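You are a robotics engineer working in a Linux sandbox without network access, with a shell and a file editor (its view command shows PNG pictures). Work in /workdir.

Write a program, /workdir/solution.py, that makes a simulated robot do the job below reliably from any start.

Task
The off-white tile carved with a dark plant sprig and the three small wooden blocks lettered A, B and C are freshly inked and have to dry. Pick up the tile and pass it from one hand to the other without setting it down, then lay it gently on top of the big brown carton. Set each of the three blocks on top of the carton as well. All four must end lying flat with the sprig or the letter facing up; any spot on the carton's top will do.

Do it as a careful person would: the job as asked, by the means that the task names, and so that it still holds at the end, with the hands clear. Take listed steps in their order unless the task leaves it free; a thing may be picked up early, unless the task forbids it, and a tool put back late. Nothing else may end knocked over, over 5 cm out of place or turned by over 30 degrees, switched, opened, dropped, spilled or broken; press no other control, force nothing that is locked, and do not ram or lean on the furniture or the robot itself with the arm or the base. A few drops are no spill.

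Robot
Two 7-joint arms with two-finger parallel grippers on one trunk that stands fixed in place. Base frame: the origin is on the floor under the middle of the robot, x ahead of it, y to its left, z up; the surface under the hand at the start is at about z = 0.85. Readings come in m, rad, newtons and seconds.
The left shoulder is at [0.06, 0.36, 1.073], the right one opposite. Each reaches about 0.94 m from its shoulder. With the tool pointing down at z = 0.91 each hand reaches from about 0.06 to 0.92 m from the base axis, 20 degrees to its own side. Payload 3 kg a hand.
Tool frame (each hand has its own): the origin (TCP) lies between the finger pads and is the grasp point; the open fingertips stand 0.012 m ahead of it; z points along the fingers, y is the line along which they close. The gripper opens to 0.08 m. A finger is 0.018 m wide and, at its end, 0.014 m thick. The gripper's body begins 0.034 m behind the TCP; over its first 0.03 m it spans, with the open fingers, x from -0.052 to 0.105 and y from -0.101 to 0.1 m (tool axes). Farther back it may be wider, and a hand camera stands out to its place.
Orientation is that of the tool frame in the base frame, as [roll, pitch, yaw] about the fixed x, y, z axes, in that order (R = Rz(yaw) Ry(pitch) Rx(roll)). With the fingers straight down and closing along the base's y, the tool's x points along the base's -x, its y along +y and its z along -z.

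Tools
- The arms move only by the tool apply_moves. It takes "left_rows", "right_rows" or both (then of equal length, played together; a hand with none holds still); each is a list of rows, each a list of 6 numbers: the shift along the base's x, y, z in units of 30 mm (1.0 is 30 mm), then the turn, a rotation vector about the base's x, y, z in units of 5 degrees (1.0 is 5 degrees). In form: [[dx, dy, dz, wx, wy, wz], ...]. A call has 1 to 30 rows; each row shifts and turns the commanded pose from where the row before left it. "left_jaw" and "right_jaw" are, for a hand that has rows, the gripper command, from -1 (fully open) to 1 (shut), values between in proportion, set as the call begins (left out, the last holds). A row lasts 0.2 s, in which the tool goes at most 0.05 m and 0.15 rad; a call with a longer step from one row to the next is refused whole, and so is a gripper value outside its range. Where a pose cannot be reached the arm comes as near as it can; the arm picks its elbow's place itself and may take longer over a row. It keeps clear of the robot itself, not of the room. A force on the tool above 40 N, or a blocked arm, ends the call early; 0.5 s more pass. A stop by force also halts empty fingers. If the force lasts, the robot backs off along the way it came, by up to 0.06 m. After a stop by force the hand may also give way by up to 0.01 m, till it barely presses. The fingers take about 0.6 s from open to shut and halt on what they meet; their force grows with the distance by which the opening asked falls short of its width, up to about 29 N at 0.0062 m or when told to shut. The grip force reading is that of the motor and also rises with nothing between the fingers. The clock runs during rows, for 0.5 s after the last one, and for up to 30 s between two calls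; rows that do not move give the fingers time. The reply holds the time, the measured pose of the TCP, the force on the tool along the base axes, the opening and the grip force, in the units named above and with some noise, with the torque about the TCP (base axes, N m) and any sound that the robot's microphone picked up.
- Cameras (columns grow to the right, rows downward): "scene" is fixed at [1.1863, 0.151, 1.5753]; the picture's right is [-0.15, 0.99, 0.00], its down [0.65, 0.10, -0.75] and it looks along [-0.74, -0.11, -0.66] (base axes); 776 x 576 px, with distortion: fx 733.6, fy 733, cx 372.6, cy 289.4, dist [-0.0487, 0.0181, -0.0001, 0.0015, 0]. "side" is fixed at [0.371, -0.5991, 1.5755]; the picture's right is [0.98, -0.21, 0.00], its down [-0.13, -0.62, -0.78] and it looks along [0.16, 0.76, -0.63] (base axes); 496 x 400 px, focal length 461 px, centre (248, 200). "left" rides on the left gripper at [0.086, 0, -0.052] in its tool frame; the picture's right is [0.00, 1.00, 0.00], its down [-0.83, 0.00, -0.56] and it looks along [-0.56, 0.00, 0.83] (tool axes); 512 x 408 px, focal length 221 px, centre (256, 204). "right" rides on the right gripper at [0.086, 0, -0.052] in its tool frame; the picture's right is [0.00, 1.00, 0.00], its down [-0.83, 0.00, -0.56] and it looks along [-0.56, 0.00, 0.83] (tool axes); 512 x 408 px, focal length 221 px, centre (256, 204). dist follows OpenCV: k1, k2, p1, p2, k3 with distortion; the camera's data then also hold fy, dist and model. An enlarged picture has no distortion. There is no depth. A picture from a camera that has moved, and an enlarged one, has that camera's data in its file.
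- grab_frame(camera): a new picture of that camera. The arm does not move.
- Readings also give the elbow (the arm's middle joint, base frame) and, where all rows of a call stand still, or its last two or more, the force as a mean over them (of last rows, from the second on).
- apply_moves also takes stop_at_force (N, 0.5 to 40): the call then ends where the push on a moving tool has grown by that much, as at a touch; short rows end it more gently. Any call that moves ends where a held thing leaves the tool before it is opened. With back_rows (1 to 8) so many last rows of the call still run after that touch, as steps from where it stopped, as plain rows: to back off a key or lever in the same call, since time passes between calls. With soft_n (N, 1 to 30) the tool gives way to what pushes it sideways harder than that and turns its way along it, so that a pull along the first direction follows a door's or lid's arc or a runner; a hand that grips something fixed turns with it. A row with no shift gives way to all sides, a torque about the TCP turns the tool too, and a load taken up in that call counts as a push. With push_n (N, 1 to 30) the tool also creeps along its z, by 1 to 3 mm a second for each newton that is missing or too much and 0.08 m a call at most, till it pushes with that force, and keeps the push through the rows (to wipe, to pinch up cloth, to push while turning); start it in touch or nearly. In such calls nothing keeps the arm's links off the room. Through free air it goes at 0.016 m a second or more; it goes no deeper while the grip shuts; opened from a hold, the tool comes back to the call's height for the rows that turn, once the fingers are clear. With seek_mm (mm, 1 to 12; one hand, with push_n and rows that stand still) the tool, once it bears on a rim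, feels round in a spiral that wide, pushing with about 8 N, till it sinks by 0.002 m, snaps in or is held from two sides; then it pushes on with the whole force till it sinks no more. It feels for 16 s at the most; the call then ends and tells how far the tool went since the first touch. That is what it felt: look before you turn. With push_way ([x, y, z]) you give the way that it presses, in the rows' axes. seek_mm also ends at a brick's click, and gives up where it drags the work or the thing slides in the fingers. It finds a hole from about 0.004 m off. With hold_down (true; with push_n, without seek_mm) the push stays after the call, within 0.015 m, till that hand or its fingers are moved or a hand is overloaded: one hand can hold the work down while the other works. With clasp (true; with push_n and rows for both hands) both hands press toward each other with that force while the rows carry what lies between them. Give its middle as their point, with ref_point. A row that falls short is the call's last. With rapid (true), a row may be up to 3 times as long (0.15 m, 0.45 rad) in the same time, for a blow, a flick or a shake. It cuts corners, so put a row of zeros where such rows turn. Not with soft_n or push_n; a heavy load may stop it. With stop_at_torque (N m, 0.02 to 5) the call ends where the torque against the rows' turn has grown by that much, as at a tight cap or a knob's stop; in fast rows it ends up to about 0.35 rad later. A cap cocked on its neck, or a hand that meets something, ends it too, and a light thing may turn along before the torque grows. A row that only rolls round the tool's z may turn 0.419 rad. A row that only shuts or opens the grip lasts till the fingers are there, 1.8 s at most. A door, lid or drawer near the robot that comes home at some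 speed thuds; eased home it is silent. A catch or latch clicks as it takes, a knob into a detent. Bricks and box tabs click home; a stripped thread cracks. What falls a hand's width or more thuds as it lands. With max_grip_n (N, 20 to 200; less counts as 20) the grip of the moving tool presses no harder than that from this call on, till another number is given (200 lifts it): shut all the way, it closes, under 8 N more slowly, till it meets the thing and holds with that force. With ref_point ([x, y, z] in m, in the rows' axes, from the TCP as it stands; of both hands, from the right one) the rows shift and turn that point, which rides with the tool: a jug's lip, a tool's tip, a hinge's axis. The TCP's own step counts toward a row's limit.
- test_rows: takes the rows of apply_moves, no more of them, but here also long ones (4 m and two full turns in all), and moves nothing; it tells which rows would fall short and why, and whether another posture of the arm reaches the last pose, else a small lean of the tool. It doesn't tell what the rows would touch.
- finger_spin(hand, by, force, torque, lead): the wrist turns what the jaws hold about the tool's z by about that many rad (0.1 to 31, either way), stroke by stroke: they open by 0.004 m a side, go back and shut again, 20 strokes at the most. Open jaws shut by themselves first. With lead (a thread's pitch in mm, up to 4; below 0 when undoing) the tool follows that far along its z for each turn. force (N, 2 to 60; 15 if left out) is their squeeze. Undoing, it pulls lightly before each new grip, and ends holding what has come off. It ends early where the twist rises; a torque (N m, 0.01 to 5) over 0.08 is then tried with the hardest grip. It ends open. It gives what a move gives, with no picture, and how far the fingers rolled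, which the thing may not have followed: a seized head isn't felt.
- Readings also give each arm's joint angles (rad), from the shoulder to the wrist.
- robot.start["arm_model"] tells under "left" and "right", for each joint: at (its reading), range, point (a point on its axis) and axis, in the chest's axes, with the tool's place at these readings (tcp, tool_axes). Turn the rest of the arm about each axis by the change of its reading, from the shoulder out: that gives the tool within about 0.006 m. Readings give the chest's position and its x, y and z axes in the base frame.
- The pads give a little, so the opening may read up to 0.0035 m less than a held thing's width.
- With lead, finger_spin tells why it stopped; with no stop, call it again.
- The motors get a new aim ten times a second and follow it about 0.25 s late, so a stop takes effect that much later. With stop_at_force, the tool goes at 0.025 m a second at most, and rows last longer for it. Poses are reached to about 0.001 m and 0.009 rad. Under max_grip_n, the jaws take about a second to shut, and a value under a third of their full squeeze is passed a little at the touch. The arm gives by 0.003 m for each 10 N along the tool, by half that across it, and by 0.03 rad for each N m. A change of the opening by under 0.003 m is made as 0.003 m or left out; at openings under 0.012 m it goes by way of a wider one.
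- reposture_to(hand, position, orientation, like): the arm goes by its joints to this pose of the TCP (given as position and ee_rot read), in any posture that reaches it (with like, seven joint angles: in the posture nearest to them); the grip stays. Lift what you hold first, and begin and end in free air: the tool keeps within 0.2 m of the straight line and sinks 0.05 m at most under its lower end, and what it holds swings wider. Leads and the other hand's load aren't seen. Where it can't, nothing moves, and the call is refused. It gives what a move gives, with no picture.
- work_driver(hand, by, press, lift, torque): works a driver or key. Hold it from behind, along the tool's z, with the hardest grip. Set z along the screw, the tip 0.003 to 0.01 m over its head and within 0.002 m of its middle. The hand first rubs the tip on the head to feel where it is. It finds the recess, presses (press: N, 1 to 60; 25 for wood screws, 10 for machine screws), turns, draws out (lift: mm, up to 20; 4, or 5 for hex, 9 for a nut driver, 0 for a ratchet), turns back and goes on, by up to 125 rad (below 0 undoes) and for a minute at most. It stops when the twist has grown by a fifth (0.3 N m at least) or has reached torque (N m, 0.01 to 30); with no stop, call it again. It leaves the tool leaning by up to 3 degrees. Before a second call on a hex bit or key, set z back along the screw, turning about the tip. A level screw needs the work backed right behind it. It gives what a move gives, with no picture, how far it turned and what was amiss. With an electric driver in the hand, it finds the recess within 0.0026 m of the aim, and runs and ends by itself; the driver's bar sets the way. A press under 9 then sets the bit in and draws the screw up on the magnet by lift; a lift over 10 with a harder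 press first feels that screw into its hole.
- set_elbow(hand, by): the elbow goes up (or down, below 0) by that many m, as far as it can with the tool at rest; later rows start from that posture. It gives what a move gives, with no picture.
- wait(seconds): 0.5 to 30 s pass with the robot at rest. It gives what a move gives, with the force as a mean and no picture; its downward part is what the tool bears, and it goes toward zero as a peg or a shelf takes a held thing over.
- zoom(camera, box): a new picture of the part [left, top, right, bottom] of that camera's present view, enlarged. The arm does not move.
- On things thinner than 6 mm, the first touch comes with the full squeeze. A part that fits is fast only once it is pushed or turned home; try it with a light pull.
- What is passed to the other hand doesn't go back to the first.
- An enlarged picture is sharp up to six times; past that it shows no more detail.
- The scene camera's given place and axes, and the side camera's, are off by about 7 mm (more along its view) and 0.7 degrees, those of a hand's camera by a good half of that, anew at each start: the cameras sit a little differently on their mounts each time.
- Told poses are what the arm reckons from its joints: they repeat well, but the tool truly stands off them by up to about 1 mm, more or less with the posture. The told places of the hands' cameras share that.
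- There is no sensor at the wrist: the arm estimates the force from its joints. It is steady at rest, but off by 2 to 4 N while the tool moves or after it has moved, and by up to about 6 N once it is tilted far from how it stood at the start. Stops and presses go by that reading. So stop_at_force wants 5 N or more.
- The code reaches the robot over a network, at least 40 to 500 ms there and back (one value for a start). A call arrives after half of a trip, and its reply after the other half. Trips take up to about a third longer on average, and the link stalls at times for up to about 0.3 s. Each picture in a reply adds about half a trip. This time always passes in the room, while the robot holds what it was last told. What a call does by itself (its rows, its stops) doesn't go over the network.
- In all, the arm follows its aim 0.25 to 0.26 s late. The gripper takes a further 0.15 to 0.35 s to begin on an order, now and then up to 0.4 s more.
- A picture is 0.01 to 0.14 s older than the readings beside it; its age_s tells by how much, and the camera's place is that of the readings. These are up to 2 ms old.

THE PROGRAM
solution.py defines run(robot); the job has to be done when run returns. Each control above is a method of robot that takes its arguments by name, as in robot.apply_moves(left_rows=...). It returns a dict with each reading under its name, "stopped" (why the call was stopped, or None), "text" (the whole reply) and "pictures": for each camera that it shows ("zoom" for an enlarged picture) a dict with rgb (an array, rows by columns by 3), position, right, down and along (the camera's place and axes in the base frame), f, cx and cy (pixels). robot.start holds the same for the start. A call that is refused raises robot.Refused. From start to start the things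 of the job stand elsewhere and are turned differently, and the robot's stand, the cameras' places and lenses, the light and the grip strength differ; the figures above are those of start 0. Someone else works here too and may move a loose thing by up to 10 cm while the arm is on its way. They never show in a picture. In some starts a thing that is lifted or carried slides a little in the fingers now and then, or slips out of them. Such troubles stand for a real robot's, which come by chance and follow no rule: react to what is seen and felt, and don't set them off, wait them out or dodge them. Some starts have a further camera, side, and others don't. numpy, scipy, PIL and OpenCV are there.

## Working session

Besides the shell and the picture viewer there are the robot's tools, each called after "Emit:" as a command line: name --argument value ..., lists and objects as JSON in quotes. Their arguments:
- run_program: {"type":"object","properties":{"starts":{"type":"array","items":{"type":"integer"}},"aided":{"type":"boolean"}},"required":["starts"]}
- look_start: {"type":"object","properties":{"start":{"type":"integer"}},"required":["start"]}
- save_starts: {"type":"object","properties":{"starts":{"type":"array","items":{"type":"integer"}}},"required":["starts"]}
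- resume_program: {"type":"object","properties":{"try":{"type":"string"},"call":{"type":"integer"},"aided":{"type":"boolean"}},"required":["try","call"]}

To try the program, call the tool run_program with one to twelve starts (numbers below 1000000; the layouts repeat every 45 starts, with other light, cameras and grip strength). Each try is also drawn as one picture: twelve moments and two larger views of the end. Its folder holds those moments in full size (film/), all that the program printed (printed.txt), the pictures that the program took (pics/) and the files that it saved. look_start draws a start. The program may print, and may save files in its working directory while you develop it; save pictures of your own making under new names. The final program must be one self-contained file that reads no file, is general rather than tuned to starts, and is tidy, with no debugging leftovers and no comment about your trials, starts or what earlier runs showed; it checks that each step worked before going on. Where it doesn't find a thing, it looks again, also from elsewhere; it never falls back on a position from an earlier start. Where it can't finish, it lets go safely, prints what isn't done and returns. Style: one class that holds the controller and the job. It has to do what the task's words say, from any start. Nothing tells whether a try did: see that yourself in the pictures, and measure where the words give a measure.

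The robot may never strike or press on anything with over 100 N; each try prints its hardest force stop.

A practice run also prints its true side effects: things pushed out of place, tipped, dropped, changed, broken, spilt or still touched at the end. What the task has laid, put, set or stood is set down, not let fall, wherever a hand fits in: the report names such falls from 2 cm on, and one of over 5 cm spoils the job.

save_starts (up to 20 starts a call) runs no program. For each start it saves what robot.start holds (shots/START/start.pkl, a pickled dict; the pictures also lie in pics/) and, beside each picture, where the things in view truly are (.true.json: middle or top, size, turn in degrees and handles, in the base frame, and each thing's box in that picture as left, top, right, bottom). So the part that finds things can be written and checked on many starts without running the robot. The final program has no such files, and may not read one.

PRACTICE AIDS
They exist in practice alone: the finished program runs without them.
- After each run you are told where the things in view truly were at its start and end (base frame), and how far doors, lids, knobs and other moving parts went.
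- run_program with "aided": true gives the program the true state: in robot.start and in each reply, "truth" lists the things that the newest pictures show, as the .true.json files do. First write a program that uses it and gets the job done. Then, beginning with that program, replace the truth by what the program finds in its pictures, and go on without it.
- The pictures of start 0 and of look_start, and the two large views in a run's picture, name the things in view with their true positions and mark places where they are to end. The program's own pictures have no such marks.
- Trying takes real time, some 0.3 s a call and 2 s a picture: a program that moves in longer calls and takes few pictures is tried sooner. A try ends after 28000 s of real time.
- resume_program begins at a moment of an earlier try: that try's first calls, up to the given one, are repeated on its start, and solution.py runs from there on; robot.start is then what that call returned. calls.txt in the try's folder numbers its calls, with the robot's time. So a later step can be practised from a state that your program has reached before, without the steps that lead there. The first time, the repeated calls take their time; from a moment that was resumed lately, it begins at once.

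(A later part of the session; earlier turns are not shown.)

```bash
cd /workdir/dev; sed -n 560,1100p job.py
```

```text
    The points that such a box bears have to lie over it.
    """
    views = [unprinted(view) for view in views]
    radius = np.hypot(*size[:2]) / 2
    grid = lattice(middle, reach + radius, step)
    fine = lattice(middle, len(grid) * 3 // 2 * step / 3, step / 3)
    slopes = []
    for view in views:
        image = feature(cv2.resize(sample(view, fine), grid.shape[:2], interpolation=cv2.INTER_AREA))
        image = cv2.GaussianBlur(image, (0, 0), 0.7).reshape(*grid.shape[:2], -1)
        slopes.append(np.nan_to_num(np.gradient(image, axis=(1, 0))))
    along_x, along_y = np.swapaxes(slopes, 0, 1)
    xx, xy, yy = (np.mean(pair, -1) for pair in (along_x ** 2, along_x * along_y, along_y ** 2))
    # Each cell's edge as a complex number: its size saturates at 1, its angle is twice the normal's.
    edges = ((xx - yy + 2j * xy) / (xx + yy + 0.03 ** 2)).mean(0)
    cells = lattice(0, radius + step, step)
    yaws, scores = np.arange(-90, 90, np.degrees(step / radius / 1.2)), []
    for yaw in yaws:
        axes = frame(yaw=yaw)[:3, :2]
        u, v = np.moveaxis(np.abs(cells @ axes) - size[:2] / 2, -1, 0)
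        kernel = (1 - np.abs(u) / step).clip(0) * (v < 0) - (1 - np.abs(v) / step).clip(0) * (u < 0)
        aligned = np.real(edges * np.exp(-2j * np.radians(yaw))).astype(np.float32)
        score = cv2.filter2D(aligned, -1, kernel / np.abs(kernel).sum(), borderType=cv2.BORDER_CONSTANT)
        score *= np.all(np.abs(grid - middle) <= reach, -1)
        for point in bears:
            score *= np.all(np.abs((point - grid) @ axes) < size[:2] / 2, -1)
        scores.append(score)
    astride = apply(rim(size, step, step), [[0.002, 0, 0], [-0.002, 0, 0]])

    def misfit(trial):
        shades = np.array([feature(sample(view, apply(trial.pose, astride))) for view in views])
        return -np.nan_to_num(np.sqrt(norm(shades[:, :, 0] - shades[:, :, 1], axis=-1))).mean()

    found = peaks(np.array(scores), grid, yaws, size, count)
    return [(polish(misfit, box, step / 2)[0], fit) for box, fit in found]


def find_cartons(views, middle, reach, count):
    """The likeliest places of the carton, and how well its top and its whole outline fit the views there."""
    plain = [unprinted(view) for view in views]
    return [(box, fit + outline_fits(plain, box.pose[None], box.size, None, 0.003)[0])
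            for box, fit in find_boxes(views, SIZES["carton"], middle, reach, 0.006, colour, count)]


def fit_edge(view, edge):
    """The frame on the table's edge, moved to where a close view shows that edge."""
    shift, yaw = choices(np.arange(-0.04, 0.04, 0.001), np.arange(-2, 2.1, 0.25))
    trials = edge @ frame(shift, yaw=yaw)
    inner, outer = (sample(view, apply(trials, place(frame(x, np.linspace(-0.2, 0.2, 60)))))
                    for x in (0.0015, -0.0015))
    return trials[np.nan_to_num((inner - outer) @ [1, 0, -1]).sum(1).argmax()]


def find_sheets(views, table, tile):
    """The pale sheets of paper that lie on the table."""
    grid = lattice(place(top(table)), 0.45, 0.005)
    warm = np.array([warmth(sample(view, grid))[..., 0] for view in views])
    bare = (gap(grid, table, 2) < -0.01) & (gap(grid, tile, 2) > 0.012)
    pale = ((warm < 0.5 * np.nanmedian(warm[:, bare])).sum(0) >= 2) & bare
    pale = cv2.morphologyEx(pale.astype(np.uint8), cv2.MORPH_OPEN, np.ones((7, 7)))
    sheets = []
    for outline in cv2.findContours(pale, cv2.RETR_EXTERNAL, cv2.CHAIN_APPROX_SIMPLE)[0]:
        columns, rows = outline[:, 0].T
        middle, size, yaw = cv2.minAreaRect(grid[rows, columns, :2].astype(np.float32))
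        sheets.append(Box(frame(*middle, TABLE_TOP, yaw), np.array([*size, 0]) + 0.005))
    return sheets


# ---------------------------------------------------------------- controller and job

class Job:
    """Works step by step from what it knows; a step that goes wrong raises RuntimeError."""

    def __init__(self, robot):
        self.robot = robot
        self.readings = robot.start
        self.faults = (RuntimeError, ValueError, LookupError, robot.Refused)
        self.models, self.aims, self.mounts, self.resting = {}, {}, {}, {}
        for hand in OTHER:
            model = {key: np.array(value, float) for key, value in robot.start["arm_model"][hand].items()}
            model["axis"] /= norm(model["axis"], axis=1, keepdims=True)
            for key in ("point", "tcp"):
                model[key] += robot.start["chest position"]
            self.models[hand], self.aims[hand] = model, self.tool(hand)
            (self.resting[hand],), _ = postures_at(model, self.joints(hand)[None], home(hand)[None])
            self.mounts[hand] = np.zeros(3)
            view = self.view(hand, robot.start["pictures"][hand])
            self.mounts[hand] = find_mount(view, self.tool(hand), self.opening(hand))
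        self.trunk = [Box(frame(-0.025, 0, 0.37), np.array([0.37, 0.98, 0.74])),
                      Box(frame(-0.17, 0, 1.2), np.array([0.08, 0.08, 1.0])),
                      *(Box(frame(0.06, y, 0.93), np.array([0.15, 0.15, 0.4])) for y in (-0.36, 0.36))]
        # Space that the arms shun: at first all that is low ahead, later the easel's place beside the table.
        self.keep_out = Box(frame(0.8, 0, CARTON_TOP / 2), np.array([1.1, 1.4, CARTON_TOP]))
        self.chance = np.random.default_rng(0)
        self.things = {}     # name: where it is
        self.sheets = []     # paper on the table, which nothing is to be slid over or set on
        self.loads = {}      # hand: the held item's name and its pose in the tool frame
        self.missed = {}     # item: where it was expected when a last look didn't show it
        self.placed = set()  # what a hand has set down on the carton
        self.balked = set()  # hands that fell short on a straight line, and had better change posture

    # ------------------------------------------------------------ moving

    def tool(self, hand):
        pose = frame(*self.readings[f"{hand}_position"])
        pose[:3, :3] = Rotation.from_euler("xyz", self.readings[f"{hand}_ee_rot"]).as_matrix()
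        return pose

    def joints(self, hand):
        return np.array(self.readings[f"{hand}_joint angles"], float)

    def opening(self, hand):
        return self.readings[f"{hand}_grip_width"]

    def distance(self, hand, points):
        """How far points are from a hand's shoulder."""
        return norm(points - self.models[hand]["point"][1], axis=-1)

    def balls(self, hand):
        return arm_balls(self.models[hand], self.joints(hand)[None], self.opening(hand))

    def command(self, hand, rows, opening=None, **options):
        """Play rows, and tell why they ended early, if they did."""
        if opening is not None:
            options[f"{hand}_jaw"] = float(np.clip(1 - 2 * opening / WIDE_OPEN, -1, 1))
        for first in range(0, len(rows), 30):
            self.readings = self.robot.apply_moves(**{f"{hand}_rows": rows[first:first + 30]}, **options)
            if self.readings["stopped"]:
                break
        return self.take_stock(hand)

    def take_stock(self, hand):
        """After a move, keep track of the hand and of what it holds, and tell what stopped it."""
        stopped = self.readings["stopped"]
        if stopped or span(self.aims[hand], self.tool(hand), 0.12) > 0.002:
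            self.aims[hand] = self.tool(hand)
        if hand in self.loads:
            name, hold = self.loads[hand]
            self.things[name] = Box(self.aims[hand] @ hold, SIZES[name])
            if "left the tool" in (stopped or ""):
                self.readings = self.robot.wait(seconds=1.5)
            if self.opening(hand) < 0.005:
                del self.loads[hand], self.things[name]
                raise RuntimeError(f"{name} slipped out of the {hand} hand")
        return stopped

    def follow(self, hand, poses, pace, **options):
        """Go through poses in straight lines, at most pace metres a row, pausing at each."""
        rows = []
        for goal in poses:
            start, self.aims[hand] = self.aims[hand], goal
            count = int(np.ceil(span(start, goal) / pace - 0.01))
            if count:
                step = np.r_[(place(goal) - place(start)) / 0.03, np.degrees(turn_between(start, goal)) / 5]
                rows += [(step / count).tolist()] * count + [[0] * 6]
        return self.command(hand, rows or [[0] * 6], **options)

    def move(self, hand, poses, pace=None, **options):
        """Go through poses and make sure that the hand arrives."""
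        pace = pace or (0.025 if hand in self.loads else 0.04)
        stopped = self.follow(hand, poses, pace, **options)
        if not stopped and 0.002 < span(self.aims[hand], poses[-1]) < 0.03:
            stopped = self.follow(hand, poses[-1:], pace, **options)
        if stopped:
            raise RuntimeError(f"the {hand} hand was stopped: {stopped}")
        if span(self.tool(hand), poses[-1]) > 0.01:
            self.balked.add(hand)
            raise RuntimeError(f"the {hand} hand fell short")

    def swing(self, hand, posture):
        """Take an arm by its joints to a posture, round whatever is in the way."""
        self.balked.discard(hand)
        for angles in self.plan_swing(hand, posture):
            (self.aims[hand],), wanted, _ = chain(self.models[hand], angles[None])
            turn = Rotation.from_matrix(self.aims[hand][:3, :3]).as_euler("xyz")
            self.readings = self.robot.reposture_to(hand=hand, position=place(self.aims[hand]).tolist(),
                                                    orientation=turn.tolist(), like=angles.tolist())
            stopped = self.take_stock(hand)
            _, reached, _ = chain(self.models[hand], self.joints(hand)[None])
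            if stopped or norm(reached - wanted, axis=2).max() > 0.06:
                raise RuntimeError(f"the {hand} arm didn't take its posture: {stopped or 'out of reach'}")

    def begin(self, hand, plan, opening=None):
        """Go to the first step of a plan."""
        if plan.posture is not None:
            self.swing(hand, plan.posture)
        self.move(hand, plan.route, opening=opening)

    def feel(self, hand, *poses):
        """Go through poses between things, ready to stop at any firm touch."""
        self.move(hand, poses, 0.005, stop_at_force=10)

    def touch_down(self, hand, goal, early):
        """Lower the hand until it bears on something at the goal, or at most early metres above it."""
        self.move(hand, [frame(z=early + 0.004) @ goal], 0.01)
        for _ in range(2):
            stopped = self.follow(hand, [frame(z=-0.008) @ goal], 0.002, stop_at_force=6)
            if stopped and place(self.tool(hand))[2] < place(goal)[2] + early:
                return
        raise RuntimeError(f"the {hand} hand didn't touch down where expected")

    def grip(self, hand, name, narrowest, widest):
        self.command(hand, [[0] * 6], opening=0)
        if not narrowest - 0.005 < self.opening(hand) < widest + 0.005:
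            self.command(hand, [[0] * 6], opening=max(widest, self.opening(hand)) + 0.02)
            raise RuntimeError(f"the {hand} hand didn't get hold of {name}")
        self.loads[hand] = name, inv(self.aims[hand]) @ self.things[name].pose
        self.placed.discard(name)

    def release(self, hand, opening):
        del self.loads[hand]
        self.command(hand, [[0] * 6], opening=opening)

    def back_off(self, hand):
        """Leave whatever the hand may be touching."""
        way = (0, 0, 0.05) if hand in self.loads else -0.05 * self.tool(hand)[:3, 2]
        self.follow(hand, [frame(*way) @ self.aims[hand]], 0.015)

    def rest(self, *hands):
        for hand in sorted(hands, key=lambda hand: -place(self.aims[hand])[2]):
            if span(self.aims[hand], home(hand)) > 0.005:
                plan = self.plan(hand, home(hand)[None, None], WIDE_OPEN)
                if plan.posture is not None or np.abs(plan.joints - self.resting[hand]).max() > 0.5:
                    plan = plan._replace(posture=self.resting[hand], route=plan.steps)
                self.begin(hand, plan, WIDE_OPEN)

    def travel(self, hand, goals, extra=0.0):
        """Take an empty hand, opened, to the best of some poses in free air."""
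        self.begin(hand, self.plan(hand, goals[:, None], WIDE_OPEN, extra), WIDE_OPEN)

    # ------------------------------------------------------------ planning

    def surroundings(self, hand, load=None, rival=None):
        """The names of what an arm could hit, the points of its cargo, and a function that tells, for
        joint angles and an opening, how far each ball of the arm is from each of those things."""
        other = OTHER[hand]
        load, hold = load or self.loads.get(hand, (None, None))
        cargo = apply(hold, hull(SIZES[load])) if load else np.zeros((0, 3))
        names, boxes = zip(*[pair for pair in self.things.items() if pair[0] != load],
                           *(("fixed", box) for box in (*self.trunk, self.keep_out)))
        angles, margin = (self.joints(other), 0.023) if rival is None else (rival, 0.028)
        (rivals,), rival_radii = arm_balls(self.models[other], angles[None], self.opening(other))

        def clearances(joints, opening):
            centres, radii = arm_balls(self.models[hand], joints, opening, cargo)
            to_rival = (cdist(centres.reshape(-1, 3), rivals) - rival_radii - margin).min(1)
            gaps = [*(gap(centres, box) for box in boxes), to_rival.reshape(len(joints), -1)]
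            return (np.stack(gaps, -1) - radii[:, None])[:, 2:]  # the shoulder goes nowhere

        return names, cargo, clearances

    def rate(self, hand, postures, paths, opening, legs, touch="", room=0.001, joints=None, **terms):
        """The cost of following each path from a posture, infinite if it can't be done, and the last angles.

        The first legs lead through free air. In the rest the hand keeps only room from things, and
        doesn't mind the things named in touch. To plan ahead, give the arm's joints, its load or the
        other arm's joints (rival) as they will be.
        """
        model, postures = self.models[hand], postures.copy()
        names, cargo, clearances = self.surroundings(hand, **terms)
        joints = (self.joints(hand) if joints is None else joints)[None]
        paths = np.concatenate([chain(model, postures)[0][:, None], paths], 1)
        limit = np.minimum(0.012, clearances(joints, opening[:1])[0] - 0.001)
        minded = np.ones(limit.shape, bool)
        least_slack = min(0.08 if "rival" in terms else 0.04, slack_of(model, joints)[0] - 0.02)
        cost = np.zeros(len(paths))
        for leg in range(paths.shape[1] - 1):
            alive = np.flatnonzero(np.isfinite(cost))
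            if not len(alive):
                break
            if leg == legs:
                limit = room
                minded[len(minded) - len(cargo):] = False
                minded[:, np.flatnonzero(np.isin(names, touch))] = False
            start, goal, angles = paths[alive, leg], paths[alive, leg + 1], postures[alive]
< truncated lines 276-282 >
...earances(angles, opening[alive]), np.inf))
            fine &= (slack > least_slack) & (least > limit).all((1, 2))
            price = (0.15 * norm(angles - postures[alive], axis=1) + 0.8 * np.exp(-slack.clip(0) / 0.15)
                     + 0.2 * np.exp(-least.clip(0) / 0.008).sum((1, 2)))
            cost[alive] += np.where(fine, price, np.inf)
            postures[alive] = angles
        return cost, postures

    def shaken(self, hand, joints):
        """Joint angles scattered about the given ones."""
        low, high = self.models[hand]["range"].T
        return np.clip(joints + self.chance.normal(0, SCATTER, joints.shape), low + 0.3, high - 0.3)

    def options(self, hand, steps, opening, extra=0.0, **terms):
        """A plan for each sequence of steps, by the best route to its first pose.

        If straight lines lead to none of them, the arm is to swing into another posture first.
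        """
        model, joints = self.models[hand], terms.get("joints", self.joints(hand))
        extra, opening = np.broadcast_to(extra, len(steps)), np.broadcast_to(opening, len(steps))
        plans = [Plan(np.inf, i, None, None, steps[i], None) for i in range(len(steps))]
        hopeful = np.isfinite(extra) & (stretch(model, steps).max(1) < 1.01)

        def try_out(tries, route, postures=None):
            if len(tries):
                starts = np.tile(joints, (len(tries), 1)) if postures is None else postures
                paths = np.concatenate([route, steps[:, 1:]], 1)[tries]
                costs, ends = self.rate(hand, starts, paths, opening[tries], route.shape[1], **terms)
                costs += extra[tries] + 0.15 * norm(starts - joints, axis=1)
                costs += 4 * (hand in self.balked) if postures is None else 2
                for i, cost, start, end in zip(tries, costs, starts, ends):
                    if cost < plans[i].cost:
                        posture = None if postures is None else start
                        plans[i] = Plan(cost, i, posture, route[i], steps[i], end)

        there = steps[:, 0]
        up, over = aloft(model, chain(model, joints[None])[0]), aloft(model, there)
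        for route in (sequence(there), sequence(up, there), sequence(up, over, there)):
            try_out(np.flatnonzero(hopeful & ([plan.cost for plan in plans] > extra + 1.5)), route)
        if hopeful.any() and (hand in self.balked or np.isinf(cheapest(plans).cost)):
            tries = np.repeat(np.flatnonzero(hopeful), 4 + 300 // hopeful.sum())
            seeds = self.shaken(hand, np.tile(self.resting[hand], (len(tries), 1)))
            postures, error = postures_at(model, seeds, there[tries])
            good = (error < 0.001) & (slack_of(model, postures) > 0.15)
            try_out(tries[good], sequence(there), postures[good])
        return plans

    def plan(self, hand, steps, opening, extra=0.0, **terms):
        best = cheapest(self.options(hand, steps, opening, extra, **terms))
        if np.isinf(best.cost):
            raise RuntimeError(f"no safe way for the {hand} hand")
        return best

    def plan_swing(self, hand, posture):
        """Joint angles in short stages along the shortest clear way to a posture."""
        start, (_, _, clearances) = self.joints(hand), self.surroundings(hand)
        limit = np.minimum(0.03, clearances(np.array([start, posture]), WIDE_OPEN).min(0) - 0.001)
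        middle = (start + posture) / 2
        vias = np.vstack([middle, self.shaken(hand, np.linspace(middle, self.resting[hand], 600))])
        ways = np.hstack([np.linspace(start, vias, 30, axis=1), np.linspace(vias, posture, 30, axis=1)])
        tracks = place(chain(self.models[hand], ways.reshape(-1, 7))[0]).reshape(len(ways), -1, 3)
        lengths = norm(np.diff(tracks, axis=1), axis=2).sum(1)
        for i in np.argsort(lengths + 0.2 * norm(np.diff(ways, axis=1), axis=2).sum(1)):
            if lengths[i] < lengths.min() + 0.8 and (clearances(ways[i], WIDE_OPEN) > limit).all():
                return np.vstack([np.linspace(a, b, 2 + int(np.max(np.abs(b - a) / STAGE)))[1:]
                                  for a, b in ((start, vias[i]), (vias[i], posture))])
        raise RuntimeError(f"no safe way for the {hand} arm to change its posture")

    def clutter(self, support, but):
        """Everything that stands or lies on the table or on the carton, but for the named things."""
        held = [name for name, _ in self.loads.values()]
        under = self.things[support]
        boxes = [upright(box) for name, box in self.things.items() if name not in (*but, *held, support)
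                 and place(box.pose)[2] > place(top(under))[2]]
        return boxes + self.sheets * (support == "table") + [self.keep_out]

    def tops(self, name):
        """The flat things that an item might lie on, by name."""
        return {under: upright(self.things[under]) for under in ("table", "carton", "book", "tile")
                if under in self.things and under != name}

    def ground(self, point, name):
        """The name of the highest flat thing that an item at a point would lie on."""
        heights = {under: place(top(box))[2] for under, box in self.tops(name).items()
                   if gap(point, box, 2) < 0.003}
        return max(heights, key=heights.get, default=None)

    def support(self, name):
        """What an item lies on, if it is known and not in a hand."""
        if name in self.things and all(name != held for held, _ in self.loads.values()):
            return self.ground(place(self.things[name].pose), name)
        return None

    def margin(self, name):
        """How far the whole of an item lies inside the edges of the carton's top."""
        return -gap(apply(self.things[name].pose, hull(SIZES[name])), self.things["carton"], 2).max()

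    # ------------------------------------------------------------ looking

    def view(self, hand, picture):
        pose = frame(*(picture["position"] + self.tool(hand)[:3, :3] @ self.mounts[hand]))
        pose[:3, :3] = np.transpose([picture[axis] for axis in ("right", "down", "along")])
        centre = np.array([picture["cx"], picture["cy"]])
        return View(picture["rgb"].astype(np.float32), pose, picture["f"], centre)

    def snap(self, hand):
        """A view from a hand's camera, with that hand and an arm that holds something blanked out."""
        view = self.view(hand, self.robot.grab_frame(camera=hand)["pictures"][hand])
        profile = ((-0.002, 0.013), (0.016, 0.013), (-0.002, -0.01), (0.005, -0.045), (0.03, -0.045))
        finger = np.array([(x, self.opening(hand) / 2 + y, z) for x in (-0.011, 0.011) for y, z in profile])
        palm = [(x, y, -0.033) for x in (-0.05, 0.02) for y in (-0.1, 0.1)]
        for part in (finger, finger * [1, -1, 1], palm):
            corners = np.rint(pixels(view, apply(self.tool(hand), part))).astype(np.int32)
            cv2.fillConvexPoly(view.rgb, cv2.convexHull(corners), BLANK)
        if OTHER[hand] in self.loads:
            (centres,), radii = self.balls(OTHER[hand])
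            depths = apply(inv(view.pose), centres)[:, 2]
            for at, radius, depth in zip(np.rint(pixels(view, centres)).astype(int), radii + 0.006, depths):
                if depth > 2 * radius:
                    cv2.circle(view.rgb, at.tolist(), round(view.focal * radius / depth), BLANK, -1)
        return view

    def viewpoints(self, hand, point, distance, shun):
        """Tool poses for a view of a point and their costs: best from above and unlike shunned views."""
        yaw, tilt, slant = choices(np.arange(-150, 181, 30), (0, 20), (0, 15, 30, 45))
        lens = place(frame(*point, yaw, -slant) @ frame(z=distance))
        cost = 0.012 * slant + 0.02 * np.maximum(20 - tilt - slant, 0) + 0.003 * np.abs(yaw)
        for view in shun:
            cost += 3 * np.exp(-norm(lens - place(view.pose), axis=1) / 0.08)
        (centres,), radii = self.balls(OTHER[hand])
        for share in np.linspace(0.2, 0.8, 5):
            past_arm = (cdist(point + share * (lens - point), centres) - radii).min(1)
            cost += 50 * np.maximum(0.025 - past_arm, 0)
        carton = self.things["carton"]
        cost += 3 * hidden(point, lens, carton._replace(size=carton.size + [0.04, 0.04, -0.002]))
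        useless = hidden(point + [0, 0, 0.002], lens, carton) | (np.abs(tilt + slant - 25) > 26)
        return with_lens_at(*lens.T, yaw, tilt), np.where(useless, np.inf, cost)

    def look_at(self, hand, point, distance):
        self.travel(hand, *self.viewpoints(hand, point, distance, ()))
        return self.snap(hand)

    def look_round(self, point, distance, count=3):
        """Views of a point from one side after another, by the nearer free hand that gets there."""
        views = []
        for hand in sorted(set(OTHER) - set(self.loads), key=lambda hand: self.distance(hand, point)):
            other = OTHER[hand]
            rival = self.joints(other) if other in self.loads else self.resting[other]
            while len(views) < count:
                goals, cost = self.viewpoints(hand, point, distance, views)
                plan = cheapest(self.options(hand, goals[:, None], WIDE_OPEN, cost, rival=rival))
                if np.isinf(plan.cost):
                    break
                self.rest(*{other} - set(self.loads))
                self.travel(hand, plan.steps)
                views.append(self.snap(hand))
                yield views[-1]

    def trace(self, views, old):
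        """An item as its outline shows it close to its last known place, or None."""
        shape = upright(old)
        spots = lattice(foot(shape), 0.012, 0.003).reshape(-1, 3)
        yaws = heading(shape.pose) + np.array([-8, 0, 8])
        found, fit = find_outline(views, shape.size, spots, self.things["carton"], yaws)
        return Box(found.pose @ inv(shape.pose) @ old.pose, old.size) if fit > OUTLINE_FIT else None

    def recognise(self, view, name):
        """An item as a view shows it near its last known place, or None."""
        old = self.things[name]
        if not faces_up(old):
            return self.trace([view], old)
        box, likeness = fit_print(view, name, old, expected=True)
        if likeness < LIKENESS[name]:
            box, likeness = find_print(view, name, place(top(old)), 0.12)
        if likeness < LIKENESS[name]:
            return None
        return Box(frame(*place(box.pose), heading(box.pose)), box.size)

    def notice(self, view, names):
        """Bring the named items up to date from a view, and tell which of them it shows."""
        seen = []
        for name in names:
            box = self.recognise(view, name)
            if box is None:
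                continue
            seen.append(name)
            close = norm(place(view.pose) - place(box.pose)) < 0.36
            if close or span(self.things[name].pose, box.pose, 0.06) > 0.008:
                self.things[name] = box
            for hand, (load, _) in self.loads.items():
                if load == name:
                    self.loads[hand] = name, inv(self.aims[hand]) @ self.things[name].pose
        return seen

    def locate(self, name):
        """Take a close look at an item, from one place after another until it shows."""
        views = self.look_round(place(self.things[name].pose), 0.25)
        if not any(self.notice(view, [name]) for view in views):
            raise RuntimeError(f"{name} isn't where it should be")

    def check_carton(self, views, anywhere=False):
        """Find the carton in some views; where it was, unless it shows much better elsewhere."""
        old = self.things.get("carton")
        middle, reach = (CARTON_SIDE, 0.3) if anywhere else (place(top(old)), 0.12)
        finds = find_cartons(views, middle, reach, 5)
        if old:
            finds = [(box, fit - 0.2 * (norm(place(box.pose - old.pose)) > 0.02))
                     for box, fit in finds + find_cartons(views, place(top(old)), 0.01, 1)]
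        box, fit = best_of(finds)
        if fit < CARTON_FIT:
            raise RuntimeError("the carton isn't to be seen")
        self.things["carton"] = box

    def look_at_carton(self, hand):
        view = self.look_at(hand, place(top(self.things["carton"])), 0.36)
        self.check_carton([view])
        return view

    def search(self, views, names):
        """Look for the prints of the named items on every top, in the steepest views first."""
        carton = self.things["carton"]
        for name in names:
            best = LIKENESS[name] + 0.03  # other lettering passes for a print more easily from afar
            for under, box in self.tops(name).items():
                middle = place(top(box)) + [0, 0, SIZES[name][2]]
                for view in sorted(views, key=lambda view: -steepness(view, top(box))):
                    if best < LIKENESS[name] + 0.07:
                        found, likeness = find_print(view, name, middle, norm(box.size[:2]) / 2)
                        if (likeness > best and self.ground(place(found.pose), name) == under
                                and not hidden(place(top(found)), place(view.pose), carton)):
                            best, self.things[name] = likeness, found

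    def search_plain(self, views, examined):
        """Look for the bare wood of missing items that lie on another face, and examine such places."""
        carton = self.things["carton"]
        for name in 2 * self.missing():
            for under, box in self.tops(name).items():
                spots = place(top(box) @ frame(*spots_on(box, 0.004, 0.003)))
                solid = [other for other in self.clutter(under, ()) if other.size[2] > 0.01]
                free = np.min([gap(spots, other, 2) for other in solid], 0) > 0.008
                free &= cdist(spots, examined).min(1) > 0.03
                if under == "table":
                    free &= ruddy(views, spots, carton)
                if name not in self.things and free.any():
                    shape, fit = find_plain(views, name, spots[free], carton)
                    if fit > OUTLINE_FIT:
                        examined.append(foot(shape))
                        self.examine(name, foot(shape))

    def examine(self, name, spot):
        """Find out from close by whether a missing item lies at a spot, which it is, and on which face."""
        alike, views = [other for other in ITEMS if SIZES[other][0] == SIZES[name][0]
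                        and not (other in self.things and faces_up(self.things[other]))], []
        for view in self.look_round(spot + [0, 0, 0.015], 0.2):
            views.append(view)
            middle = spot + [0, 0, SIZES[name][2]]
            other, box, likeness = best_of((other, *find_print(view, other, middle, 0.04, expected=True))
                                           for other in alike)
            if likeness > LIKENESS[name]:
                return self.enter(other, box, name)
```

```bash
cd /workdir/dev; sed -n 1100,1700p job.py
```

```text
                return self.enter(other, box, name)
        if not views:
            return
        spots = lattice(spot, 0.024, 0.003).reshape(-1, 3)
        shape, fit = find_plain(views, name, spots, self.things["carton"])
        taken = any(gap(place(shape.pose), box) < 0 for box in self.things.values())
        if fit > OUTLINE_FIT and not taken:
            other, box, _ = best_of((other, box, letter_evidence(views, other, box) + 0.01 * (other == name))
                                    for other in alike for box in ways_to_lie(shape, other))
            self.enter(other, box, name)
            print(f"{other} doesn't lie with its print up")

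    def doubt(self, name):
        """Forget an item, and examine the place where it seemed to lie."""
        self.examine(name, foot(self.things.pop(name)))

    def enter(self, name, box, spare):
        """Note an item; a block that bore its name only by guess gets the spare name instead."""
        if name in self.things:
            self.things[spare] = self.things[name]
        self.things[name] = box

    def missing(self):
        return [name for name in ITEMS if name not in self.things]

    def gauge(self, table):
        """Take over a table, with its near edge measured from close by."""
        self.things["table"] = table
        self.keep_out = Box(table.pose @ frame(0, table.size[1] / 2 + 0.35, 0.5), np.array([0.66, 0.2, 2]))
        edge = top(table) @ frame(-table.size[0] / 2, 0.1)
        view = self.look_at("left", place(edge @ frame(0.05)), 0.25)
        self.things["table"] = Box(fit_edge(view, edge) @ inv(edge) @ table.pose, table.size)

    def find_furniture(self):
        """Find the carton, the book and the table, and give the views that were taken for it."""
        views = {hand: [] for hand in OTHER}
        self.rest(*OTHER)
        for hand, lookouts in LOOKOUTS.items():
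            for lookout in lookouts:
                self.travel(hand, with_lens_at(*lookout)[None])
                views[hand].append(self.snap(hand))
            self.rest(hand)
        every = views["left"] + views["right"]
        self.check_carton(views["right"], anywhere=True)
        middle = AHEAD + [0, 0, SIZES["book"][2]]
        (book, fit), = find_boxes(every, SIZES["book"], middle, 0.35, 0.008, redness)
        if fit > 0.3:
            self.things["book"] = book
        if "table" not in self.things:
            bears = [place(box.pose) for box in self.things.values()]
            (table, _), = find_boxes(every, SIZES["table"], AHEAD, 0.15, 0.01, warmth, bears=bears)
            self.gauge(table)
        return every

    def survey(self):
        """Find everything afresh, from closer by if the overview doesn't show it."""
        every = self.find_furniture()
        table, carton, tile = (self.things.get(name) for name in ("table", "carton", "tile"))
        self.things = {name: box for name, box in self.things.items() if name not in ITEMS}
        self.search(every, ["tile"])
        if tile and "tile" not in self.things and self.trace(every, tile):
            self.things["tile"] = tile  # a fallen block may cover its print
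        self.search(every, BLOCKS)
        for name in BLOCKS:
            if name not in self.placed and self.support(name) == "carton":
                self.doubt(name)  # it may be the carton's own lettering
        examined = [np.zeros(3)]
        self.search_plain(every, examined)
        for point in (*place(top(table) @ frame(*spots_on(table, 0.3, 0.15))), place(top(carton))):
            if self.missing() and gap(point + [0, 0, 0.04], carton) > 0.03:
                more = list(self.look_round(point, 0.33, 2))
                self.search(more, self.missing())
                if more:
                    self.search_plain(more, examined)
        if not self.sheets and "tile" in self.things:
            self.sheets = find_sheets(every, table, self.things["tile"])

    def missed_again(self, name):
        """Note that a last look didn't bear out an item's place; tell whether that was so there before."""
        before, self.missed[name] = self.missed.get(name), self.things[name].pose
        return before is not None and span(before, self.missed[name], 0.06) < 0.012

    def approach(self, hand, name, plan, opening, watcher):
        """Go up to an item, look at it once more, and fit the plan's steps to it; None if it has moved."""
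        planned = self.things[name].pose
        self.begin(hand, plan, opening)
        near = [other for other in ITEMS if other != name and self.support(other) == "table"]
        if name not in self.notice(self.snap(watcher), [name, *near]):
            if not self.missed_again(name):
                raise RuntimeError(f"{name} doesn't show where it was")
        if span(planned, self.things[name].pose, 0.06) > 0.01:
            print(f"{name} has moved")
            return None
        return self.things[name].pose @ inv(planned) @ plan.steps

    # ------------------------------------------------------------ the tile

    def pinch_options(self, tiles, room, skews):
        """For each pose of the tile on the table, the right hand's best plan to pinch it."""
        way, skew = choices(np.arange(0, 360, 5), skews)
        grips = pinches(tiles, way, skew)
        ready, drawn_in = grips @ frame(z=-0.045), grips @ frame(z=0.03)
        steps = sequence(frame(z=0.15) @ ready, ready, grips, frame(z=0.03) @ grips,
                         frame(z=0.05) @ drawn_in, frame(z=0.15) @ drawn_in)
        tips = gap(apply(grips, TIPS), self.things["table"], 2).min(-1)
        behind = apply(inv(grips) @ tiles[:, None], place(rim(SIZES["tile"], 0.1)))[..., 2].min(-1)
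        extra = 0.012 * np.abs(way % 180 - 90) + 0.02 * np.abs(skew) + 100 * np.maximum(0.012 - tips, 0)
        extra[(tips < room) | (behind < -0.027)] = np.inf
        plans = self.options("right", steps.reshape(-1, *steps.shape[2:]), PINCH_OPENING, extra.ravel(),
                             touch="tile", room=0.002, rival=self.resting["left"])
        return [cheapest(plans[i:i + len(way)]) for i in range(0, len(plans), len(way))]

    def push_tracks(self, tile):
        """Ways over the table (start, via, end) that leave the tile ready to be pinched, and costs."""
        table = self.things["table"]
        inside, along = choices((0.015, 0.02, 0.026), np.arange(-0.1, 0.21, 0.02))
        spots = place(top(table) @ frame(inside - table.size[0] / 2, along, tile.size[2] / 2))
        ends = frame(*spots.T, heading(tile.pose))
        free = footprint_gaps(ends, tile.size, self.clutter("table", ITEMS)).min(1) > 0.008
        ends, inside = ends[free], inside[free]
        for skews in ([0], [-20, 20]):
            worth = [plan.cost for plan in self.pinch_options(ends, 0.008, skews)] + 60 * (0.026 - inside)
            if np.isfinite(worth).any():
                break
        vias = place(top(table) @ frame(*spots_on(table, 0.03, 0.04), tile.size[2] / 2))
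        vias = vias[np.abs(norm(vias - place(tile.pose), axis=1) - 0.12) < 0.1]
        end, via = choices(np.flatnonzero(np.isfinite(worth)), np.arange(len(vias) + 1))
        vias = frame(*np.vstack([place(tile.pose), vias]).T, heading(tile.pose))
        tracks = sequence(tile.pose, vias[via], ends[end])
        lengths = norm(np.diff(place(tracks), axis=1), axis=2).sum(1)
        return tracks, worth[end] + 4 * lengths + 2 * (via > 0)

    def push_gaps(self, tracks, boxes):
        """For each track and box, by how much the tile and the pushing fingers stay clear of the box."""
        size, tall = SIZES["tile"], np.array([box.size[2] > 0.01 for box in boxes])
        wanted = np.minimum(0.008, footprint_gaps(tracks[0, 0], size, boxes) - 0.002)
        gaps = []
        for start, goal in zip(tracks.swapaxes(0, 1), tracks.swapaxes(0, 1)[1:]):
            tools, opening = pushers(start, goal)
            fingers = tools[:, None] @ frame(-0.006, (opening[:, None] / 2 + 0.007) * [1, -1])
            counts = tall & (span(start, goal) > 0.001)[:, None]
            for poses in (start, *between(start, goal, 10)):
                gaps.append(footprint_gaps(poses, size, boxes) - wanted)
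                to_fingers = [gap(place(poses[:, None] @ fingers), box, 2).min(1) for box in boxes]
                gaps.append(np.where(counts, np.transpose(to_fingers) - 0.02, 1))
        return np.min(gaps, 0)

    def push_tile(self):
        """Clear the tile's best way to the table's edge, or push it along one leg of that way."""
        tile = upright(self.things["tile"])
        blocks = {name: self.things.pop(name) for name in BLOCKS if self.support(name) in ("table", "tile")}
        try:
            tracks, cost = self.push_tracks(tile)
        finally:
            self.things.update(blocks)
        if not len(tracks):
            raise RuntimeError("no place at the table's edge to pinch the tile")
        gaps = self.push_gaps(tracks, [*map(upright, blocks.values()), *self.clutter("table", ITEMS)])
        blocked = gaps[:, :len(blocks)] < 0
        cost = cost + 0.5 * np.exp(-gaps.clip(0) / 0.01).sum(1) + 8 * blocked.sum(1)
        cost[gaps[:, len(blocks):].min(1) < 0] = np.inf
        best = np.argsort(cost)[:30]
        if blocked[best[0]].any():
            lane = [Box(poses[0], tile.size + [0.04, 0.04, 0]) for leg in (0, 1)
                    for poses in between(tracks[best[:1], leg], tracks[best[:1], leg + 1], 6)]
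            return self.pick_block([name for name, hit in zip(blocks, blocked[best[0]]) if hit], lane)
        best = best[~blocked[best].any(1)]
        start, via, end = tracks[best].swapaxes(0, 1)
        self.push(tile.pose, np.where((span(start, via) > 0.001)[:, None, None], via, end), cost[best])

    def push(self, start, goals, cost):
        """Push the tile by its rim, with two fingers, to the best of some goals."""
        goal, facing, lean = choices(np.arange(len(goals)), (0, 180), (0, 20, 65))
        tools, opening = pushers(start, goals[goal])
        leans, ends, up = lean > 0, goals[goal], frame(z=HOVER)
        posed = frame(-0.003 * leans, 0, 0.0014 * leans, pitch=-lean) @ frame(yaw=facing) @ DOWN
        behind, touching = (tools @ frame(-way) @ posed for way in (0.011, 0))
        steps = sequence(up @ start @ behind, start @ behind, start @ touching,
                         ends @ touching, ends @ behind, up @ ends @ behind)
        extra = cost[goal] + 1.5 * leans + np.where(facing, 0, np.where(lean < 45, 0.5, np.inf))
        left, right = (cheapest(self.options(hand, steps, opening, extra, touch="tile",
                                             rival=self.resting[other])) for hand, other in OTHER.items())
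        hand, choice = ("left", left.choice) if left.cost < right.cost + 1 else ("right", right.choice)
        self.rest(OTHER[hand])
        plan = self.plan(hand, steps[[choice]], opening[choice], extra[choice], touch="tile")
        steps = self.approach(hand, "tile", plan, opening[choice], hand)
        if steps is None:
            return
        self.move(hand, [frame(z=0.02) @ steps[1]], 0.02)
        self.feel(hand, *steps[1:3])
        self.shove(hand, plan.steps[3])
        self.move(hand, self.aims[hand] @ inv(plan.steps[3]) @ plan.steps[4:], 0.02)
        if not self.notice(self.snap(hand), ["tile"]):
            self.locate("tile")

    def shove(self, hand, goal):
        """Take the fingers at the tile's rim to a goal, as long as looks show the tile in front of them."""
        hold, way = inv(self.aims[hand]) @ self.things["tile"].pose, place(goal) - place(self.aims[hand])
        for rest in (0.04, 0) if norm(way) > 0.06 else (0,):
            seen = self.recognise(self.snap(hand), "tile")
            there = seen is not None and span(seen.pose, self.things["tile"].pose, 0.06) < 0.008
            if not there and not self.missed_again("tile"):
                return
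            self.feel(hand, frame(*-rest * way / norm(way)) @ goal)
            self.things["tile"] = Box(self.aims[hand] @ hold, SIZES["tile"])

    def pick_tile(self):
        """Pinch the tile with the right hand if it overhangs enough, or else push it there."""
        plan, = self.pinch_options(upright(self.things["tile"]).pose[None], 0.005, (0, -20, 20))
        if np.isinf(plan.cost):
            return self.push_tile()
        self.rest("left")
        plan = self.plan("right", plan.steps[None], PINCH_OPENING, touch="tile", room=0.002)
        plan = plan._replace(route=[*plan.route, plan.steps[1]])
        steps = self.approach("right", "tile", plan, PINCH_OPENING, "left")
        if steps is None:
            return
        self.feel("right", steps[2])
        self.grip("right", "tile", 0.012, 0.012)
        self.move("right", steps[3:])

    def taking_steps(self, giver):
        """The left hand's ways to take the tile from the right hand's pose, and costs: best by an end."""
        ways = np.arange(0, 360, 15)
        grips = pinches(giver @ self.loads["right"][1], ways)
        apart = norm(place(grips) - place(giver), axis=-1) > 0.055
        return sequence(grips @ frame(z=-0.06), grips), np.where(apart, 0.03 * np.abs(ways % 180 - 90), np.inf)

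    def plan_giving(self):
        """Plan where the right hand offers the tile, rolled over on the way if its print is down."""
        hold = self.loads["right"][1]
        x, y, z, yaw = choices((0.32, 0.38, 0.44), (-0.04, 0.03, 0.1), (1.05, 1.12), (-15, 0, 15, 30))
        givers = frame(x, y, z, yaw) @ LEVEL
        rolled = (LEVEL @ hold)[2, 2] < 0
        roll = [-180 * rolled] if faces_up(self.things["tile"]) else [0, -90, -180]
        steps = givers[:, None] @ frame(yaw=[*roll, roll[-1]], z=[0] * len(roll) + [-0.05])
        middles = place(steps[:, -2] @ hold)
        bare = np.min([gap(middles, box, 2) for box in self.clutter("table", ()) if box.size[2] > 0.01]
                      + [-gap(middles, self.things["table"], 2)], 0)
        extra = 10 * np.maximum(0.1 - bare, 0) + 0.3 * self.chance.random(len(steps))
        givings = [plan for plan in self.options("right", steps, 0.012, extra) if np.isfinite(plan.cost)]
        best, least = None, np.inf
        for giving in sorted(givings, key=lambda plan: plan.cost):
            if giving.cost + 2 < least:
                steps, extra = self.taking_steps(giving.steps[-2])
                (rival,), _ = postures_at(self.models["right"], giving.joints[None], giving.steps[-2:-1])
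                taking = cheapest(self.options("left", steps, PINCH_OPENING, extra, touch="tile", rival=rival))
                if giving.cost + taking.cost < least:
                    best, least = giving, giving.cost + taking.cost
        if best is None:
            raise RuntimeError("no place to pass the tile")
        return best

    def hand_over(self):
        """Bring the tile over the table, where the left hand takes it from the right."""
        giving = self.plan_giving()
        self.begin("right", giving._replace(route=[*giving.route, *giving.steps[1:-1]]))
        self.locate("tile")
        steps, extra = self.taking_steps(self.aims["right"])
        plan = self.plan("left", steps, PINCH_OPENING, extra, touch="tile")
        self.begin("left", plan, PINCH_OPENING)
        self.feel("left", plan.steps[1])
        self.grip("left", "tile", 0.012, 0.012)
        self.release("right", PINCH_OPENING)
        self.back_off("right")
        self.command("left", [[0] * 6])

    def plan_laying(self, hand, support):
        """Plan to lay the held tile over the edge of a top, with the lower finger just outside."""
        box, hold = self.things[support], self.loads[hand][1]
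        edges = box.pose @ rim(box.size, 0.025, 0.05)
        edge, skew = choices(np.arange(len(edges)), (-35, -25, -15, 0, 15, 25, 35))
        tools = frame(z=SIZES["tile"][2] / 2, yaw=skew) @ LEVEL @ inv(frame(*place(hold)))
        inset = -apply(tools, TIPS)[..., 0].max(1) - 0.009
        tools = edges[edge] @ frame(inset) @ tools
        free = footprint_gaps(tools @ hold, SIZES["tile"], self.clutter(support, ["tile"])).min(1) > 0.02
        inside = -gap(place(tools @ hold), box, 2)
        extra = (0.02 * np.abs(skew) + 100 * np.maximum(0.025 - inside, 0)
                 + 10 * self.distance(hand, place(tools)))
        extra[~free | (inside < 0.012)] = np.inf
        steps = sequence(frame(z=0.04) @ tools, tools, tools @ frame(z=-0.04))
        return self.plan(hand, steps, PINCH_OPENING, extra, room=0.003)

    def lay_down(self, hand, plan):
        self.begin(hand, plan)
        self.touch_down(hand, plan.steps[1], 0.008)
        self.release(hand, PINCH_OPENING)
        self.move(hand, plan.steps[2:], 0.01)

    def lay_tile(self):
        """Lay the tile on the carton with the left hand, while the right hand's camera watches."""
        self.look_at_carton("right")
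        self.begin("left", self.plan_laying("left", "carton"))
        view = self.snap("right")
        self.check_carton([view])
        if not self.notice(view, ["tile"]):
            self.locate("tile")
        self.lay_down("left", self.plan_laying("left", "carton"))
        self.settle("tile", "carton")
        self.placed.add("tile")
        if not self.notice(self.snap("right"), ["tile"]):
            self.locate("tile")

    def settle(self, name, support):
        """Note that an item now lies flat on a top."""
        x, y, _ = place(self.things[name].pose)
        z = place(top(self.things[support]))[2] + SIZES[name][2] / 2
        self.things[name] = Box(frame(x, y, z, heading(self.things[name].pose)), SIZES[name])

    def push_tile_in(self):
        """Push the tile until all of it lies on the carton."""
        tile, carton = upright(self.things["tile"]), self.things["carton"]
        yaw, way = choices(np.arange(0, 360, 15), np.arange(0.01, 0.13, 0.005))
        goals = tile.pose @ frame(yaw=yaw) @ frame(way, yaw=-yaw)
        margin = -gap(apply(goals, hull(tile.size)), carton, 2).max(1)
        free = footprint_gaps(goals, tile.size, self.clutter("carton", ["tile"])).min(1) > 0.005
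        cost = np.where(free & (margin > 0.004), 150 * np.maximum(0.016 - margin, 0) + 20 * way, np.inf)
        best = np.argsort(cost)[:40]
        self.push(tile.pose, goals[best], cost[best])

    # ------------------------------------------------------------ the blocks

    def plan_setting(self, hand, name, hold, opening, lane, **terms):
        """The best plan to set a block on the carton or, given a lane to keep free, on the table."""
        support = "carton" if lane is None else "table"
        box = self.things[support]
        tools, tipping, facing = settings(hold, SIZES[name])
        costs = setting_costs(hold, SIZES[name])
        if lane is None:
            costs[(tipping > 3) | (facing < 1)] = np.inf
        spots = place(top(box) @ frame(*spots_on(box, box.size[0] / 16, 0.03)))
        leans = np.flatnonzero(costs <= costs.min() + 1.2)
        spot, yaw, lean = choices(np.arange(len(spots)), np.arange(0, 360, 30), leans)
        tools = frame(*spots[spot].T, yaw) @ tools[lean]
        points = apply(tools @ hold, hull(SIZES[name], 0.008))
        others = self.clutter(support, [name]) + (lane or [])
        free = np.min([gap(points, other, 2).min(1) for other in others], 0)
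        margin = -gap(points, box, 2).max(1)
        cost = (costs[lean] + 60 * np.maximum(0.03 - free, 0)
                + 40 * np.maximum(stretch(self.models[hand], tools) - 0.96, 0))
        if lane is None:
            cost += 30 * np.maximum(0.04 - margin, 0) + 3 * self.distance(hand, spots)[spot]
        else:
            far = np.max([self.distance(either, spots) for either in OTHER], 0)
            cost += 30 * np.maximum(INLAND - margin, 0) + 3 * far[spot]
            cost += 1.5 * self.chance.random(360)[yaw]  # so that it doesn't keep lying the same awkward way
        cost[(free < 0.008) | (margin < 0.008)] = np.inf
        best = np.argsort(cost)[np.r_[:100, 100:1000:10]]
        steps = sequence(frame(z=0.045) @ tools, tools)[best]
        plans = self.options(hand, steps, opening, cost[best], touch=name, load=(name, hold), **terms)
        return cheapest(plans)

    def grasp_options(self, hand, name, cramped):
        """For each lean of the hand, its best plan to grip a block by two sides, with the jaws' opening.

        In a cramped place the jaws may also come skew to the block, or take it off its middle.
        """
        block, shape = self.things[name], upright(self.things[name])
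        leans = LEANS[:4] if faces_up(block) and not cramped else LEANS
        skews, shifts = ((0, -15, 15, -30, 30, -42, 42), (0, 0.008)) if cramped else (0, 0)
        lean, yaw, skew, shift = choices(leans, (0, 90, 180, -90), skews, shifts)
        aside = 0.012 * np.sin(np.radians(lean)) + shift * np.sign(lean)
        square, grips = (shape.pose @ frame(yaw=turn) @ frame(aside, 0, 0.006, 0, lean) @ DOWN
                         for turn in (yaw, yaw + skew))
        opening = np.where(skew, WIDE_OPEN, np.where(yaw % 180, *shape.size[:2]) + LEEWAY)
        extra = (0.03 * np.abs(lean) + 0.05 * np.abs(skew) + 150 * shift
                 + 4 * self.distance(hand, place(grips))
                 + [setting_costs(hold, block.size).min() for hold in inv(square) @ block.pose])
        plans = self.options(hand, sequence(frame(z=HOVER) @ grips, grips, frame(z=HOVER) @ grips), opening,
                             extra, touch=name, rival=self.resting[OTHER[hand]])
        best = [cheapest([plans[i] for i in np.flatnonzero(lean == value)]) for value in np.unique(lean)]
        return [Grasp(hand, name, plan, opening[plan.choice], inv(square[plan.choice]) @ block.pose)
                for plan in best if np.isfinite(plan.cost)]

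    def pick_block(self, names, lane=None):
        """Move a block to the carton, or else over the table: to turn it, into reach, or out of a lane."""
        for cramped in (False, True):
            grasps = [grasp for name in names for hand in OTHER
                      for grasp in self.grasp_options(hand, name, cramped)]
            for keep_free in ([None, []] if lane is None else [lane]):
                for grasp in sorted(grasps, key=lambda grasp: grasp.plan.cost):
                    hand, name, plan, opening, hold = grasp
                    setting = self.plan_setting(hand, name, hold, opening, keep_free, joints=plan.joints,
                                                rival=self.resting[OTHER[hand]])
                    if setting.cost < (9 if keep_free is None else np.inf):
                        return self.move_block(grasp, keep_free)
        raise RuntimeError(f"no way to move {' or '.join(names)}")

    def move_block(self, grasp, lane):
        hand, name, plan, opening, hold = grasp
        self.rest(OTHER[hand])
        plan = self.plan(hand, plan.steps[None], opening, touch=name)
        steps = self.approach(hand, name, plan, opening, hand)
        if steps is None:
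            return
        self.move(hand, [frame(z=0.035) @ steps[1]], 0.02)
        self.feel(hand, steps[1])
        self.grip(hand, name, np.abs(hold[1, :3]) @ SIZES[name], opening - LEEWAY)
        self.loads[hand] = name, hold
        self.move(hand, steps[2:])
        self.draw_in(hand)
        self.set_block(hand, lane)

    def draw_in(self, hand):
        """Take a lifted block away from the table's edges before it goes any higher."""
        goals = frame(*choices(*[np.linspace(-0.12, 0.12, 9)] * 2)) @ self.aims[hand]
        cost, _ = self.rate(hand, np.tile(self.joints(hand), (len(goals), 1)), goals[:, None],
                            np.full(len(goals), self.opening(hand)), 1)
        cost += 20 * np.maximum(INLAND + gap(place(goals), self.things["table"], 2), 0)
        cost += 8 * span(self.aims[hand], goals)
        if np.isfinite(cost.min()) and span(self.aims[hand], goals[cost.argmin()]) > 0.01:
            self.move(hand, [goals[cost.argmin()]])

    def set_block(self, hand, lane):
        name, hold = self.loads[hand]
        opening = self.opening(hand) + LEEWAY
        plan = self.plan_setting(hand, name, hold, opening, lane)
        if np.isinf(plan.cost) and lane is None:
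            return self.set_block(hand, [])
        if np.isinf(plan.cost):
            raise RuntimeError(f"no place to set {name} down")
        self.begin(hand, plan)
        self.touch_down(hand, plan.steps[1], 0.019)
        self.release(hand, opening)
        upturned = not faces_up(self.things[name])
        self.settle(name, "carton" if lane is None else "table")
        if lane is None:
            self.placed.add(name)
        self.move(hand, plan.steps[:1], 0.02)
        if upturned or not self.notice(self.snap(hand), [name]):
            self.doubt(name)

    # ------------------------------------------------------------ the job

    def astray(self, name):
        return self.support(name) != "carton" or self.margin(name) < 0

    def undone(self):
        return [name for name in ITEMS
                if name not in self.placed or self.astray(name) or not faces_up(self.things[name])]

    def inspect(self):
        """Look over the carton with both hands clear of it."""
        self.rest("left")
        seen = self.notice(self.look_at_carton("right"), ITEMS)
        for name in ITEMS:
            if name not in seen:
                self.locate(name)

    def step(self):
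        """Do what is next, and tell whether anything is left to do."""
        carrying = {name: hand for hand, (name, _) in self.loads.items()}
        blocks = [name for name in self.undone() if name in BLOCKS and name in self.things]
        if carrying.get("tile") == "right":
            self.hand_over()
        elif "tile" in carrying:
            self.lay_tile()
        elif carrying:
            self.set_block(*carrying.values(), [])
        elif self.support("tile") == "table":
            self.pick_tile()
        elif self.support("tile") == "carton" and self.astray("tile"):
            self.push_tile_in()
        elif blocks:
            self.pick_block(blocks)
        elif self.missing():
            raise RuntimeError(f"{' and '.join(self.missing())} can't be found")
        else:
            self.inspect()
            return any(name in BLOCKS or self.astray(name) for name in self.undone())
        return True

    def let_go(self, hand):
        """Put what a hand still holds back on the table, and bring the hand to rest."""
        if hand in self.loads and self.loads[hand][0] == "tile":
            self.lay_down(hand, self.plan_laying(hand, "table"))
        elif hand in self.loads:
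            self.set_block(hand, [])
        self.rest(hand)

    def work(self):
        """Go on step by step; after any trouble, get clear and look at everything again."""
        troubles, handled, stale = 0, 0, True
        for _ in range(5 * PATIENCE):
            try:
                if handled < troubles:
                    handled = troubles
                    for hand in OTHER:
                        if place(self.tool(hand))[2] < CARTON_TOP + 0.04:
                            self.back_off(hand)
                if stale and not self.loads:
                    self.survey()
                    stale = False
                if not self.step():
                    break
            except self.faults as trouble:
                print(f"Trouble: {trouble}")
                self.aims = {hand: self.tool(hand) for hand in OTHER}
                troubles, stale = troubles + 1, True
                if troubles == PATIENCE:
                    break
        for hand in OTHER:
            try:
                self.let_go(hand)
            except self.faults as trouble:
                print(f"Trouble: {trouble}")
        undone = ", ".join(self.undone())
        print(f"Not on the carton as asked: {undone}" if undone else "All four lie on the carton.")


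def run(robot):
    Job(robot).work()
```

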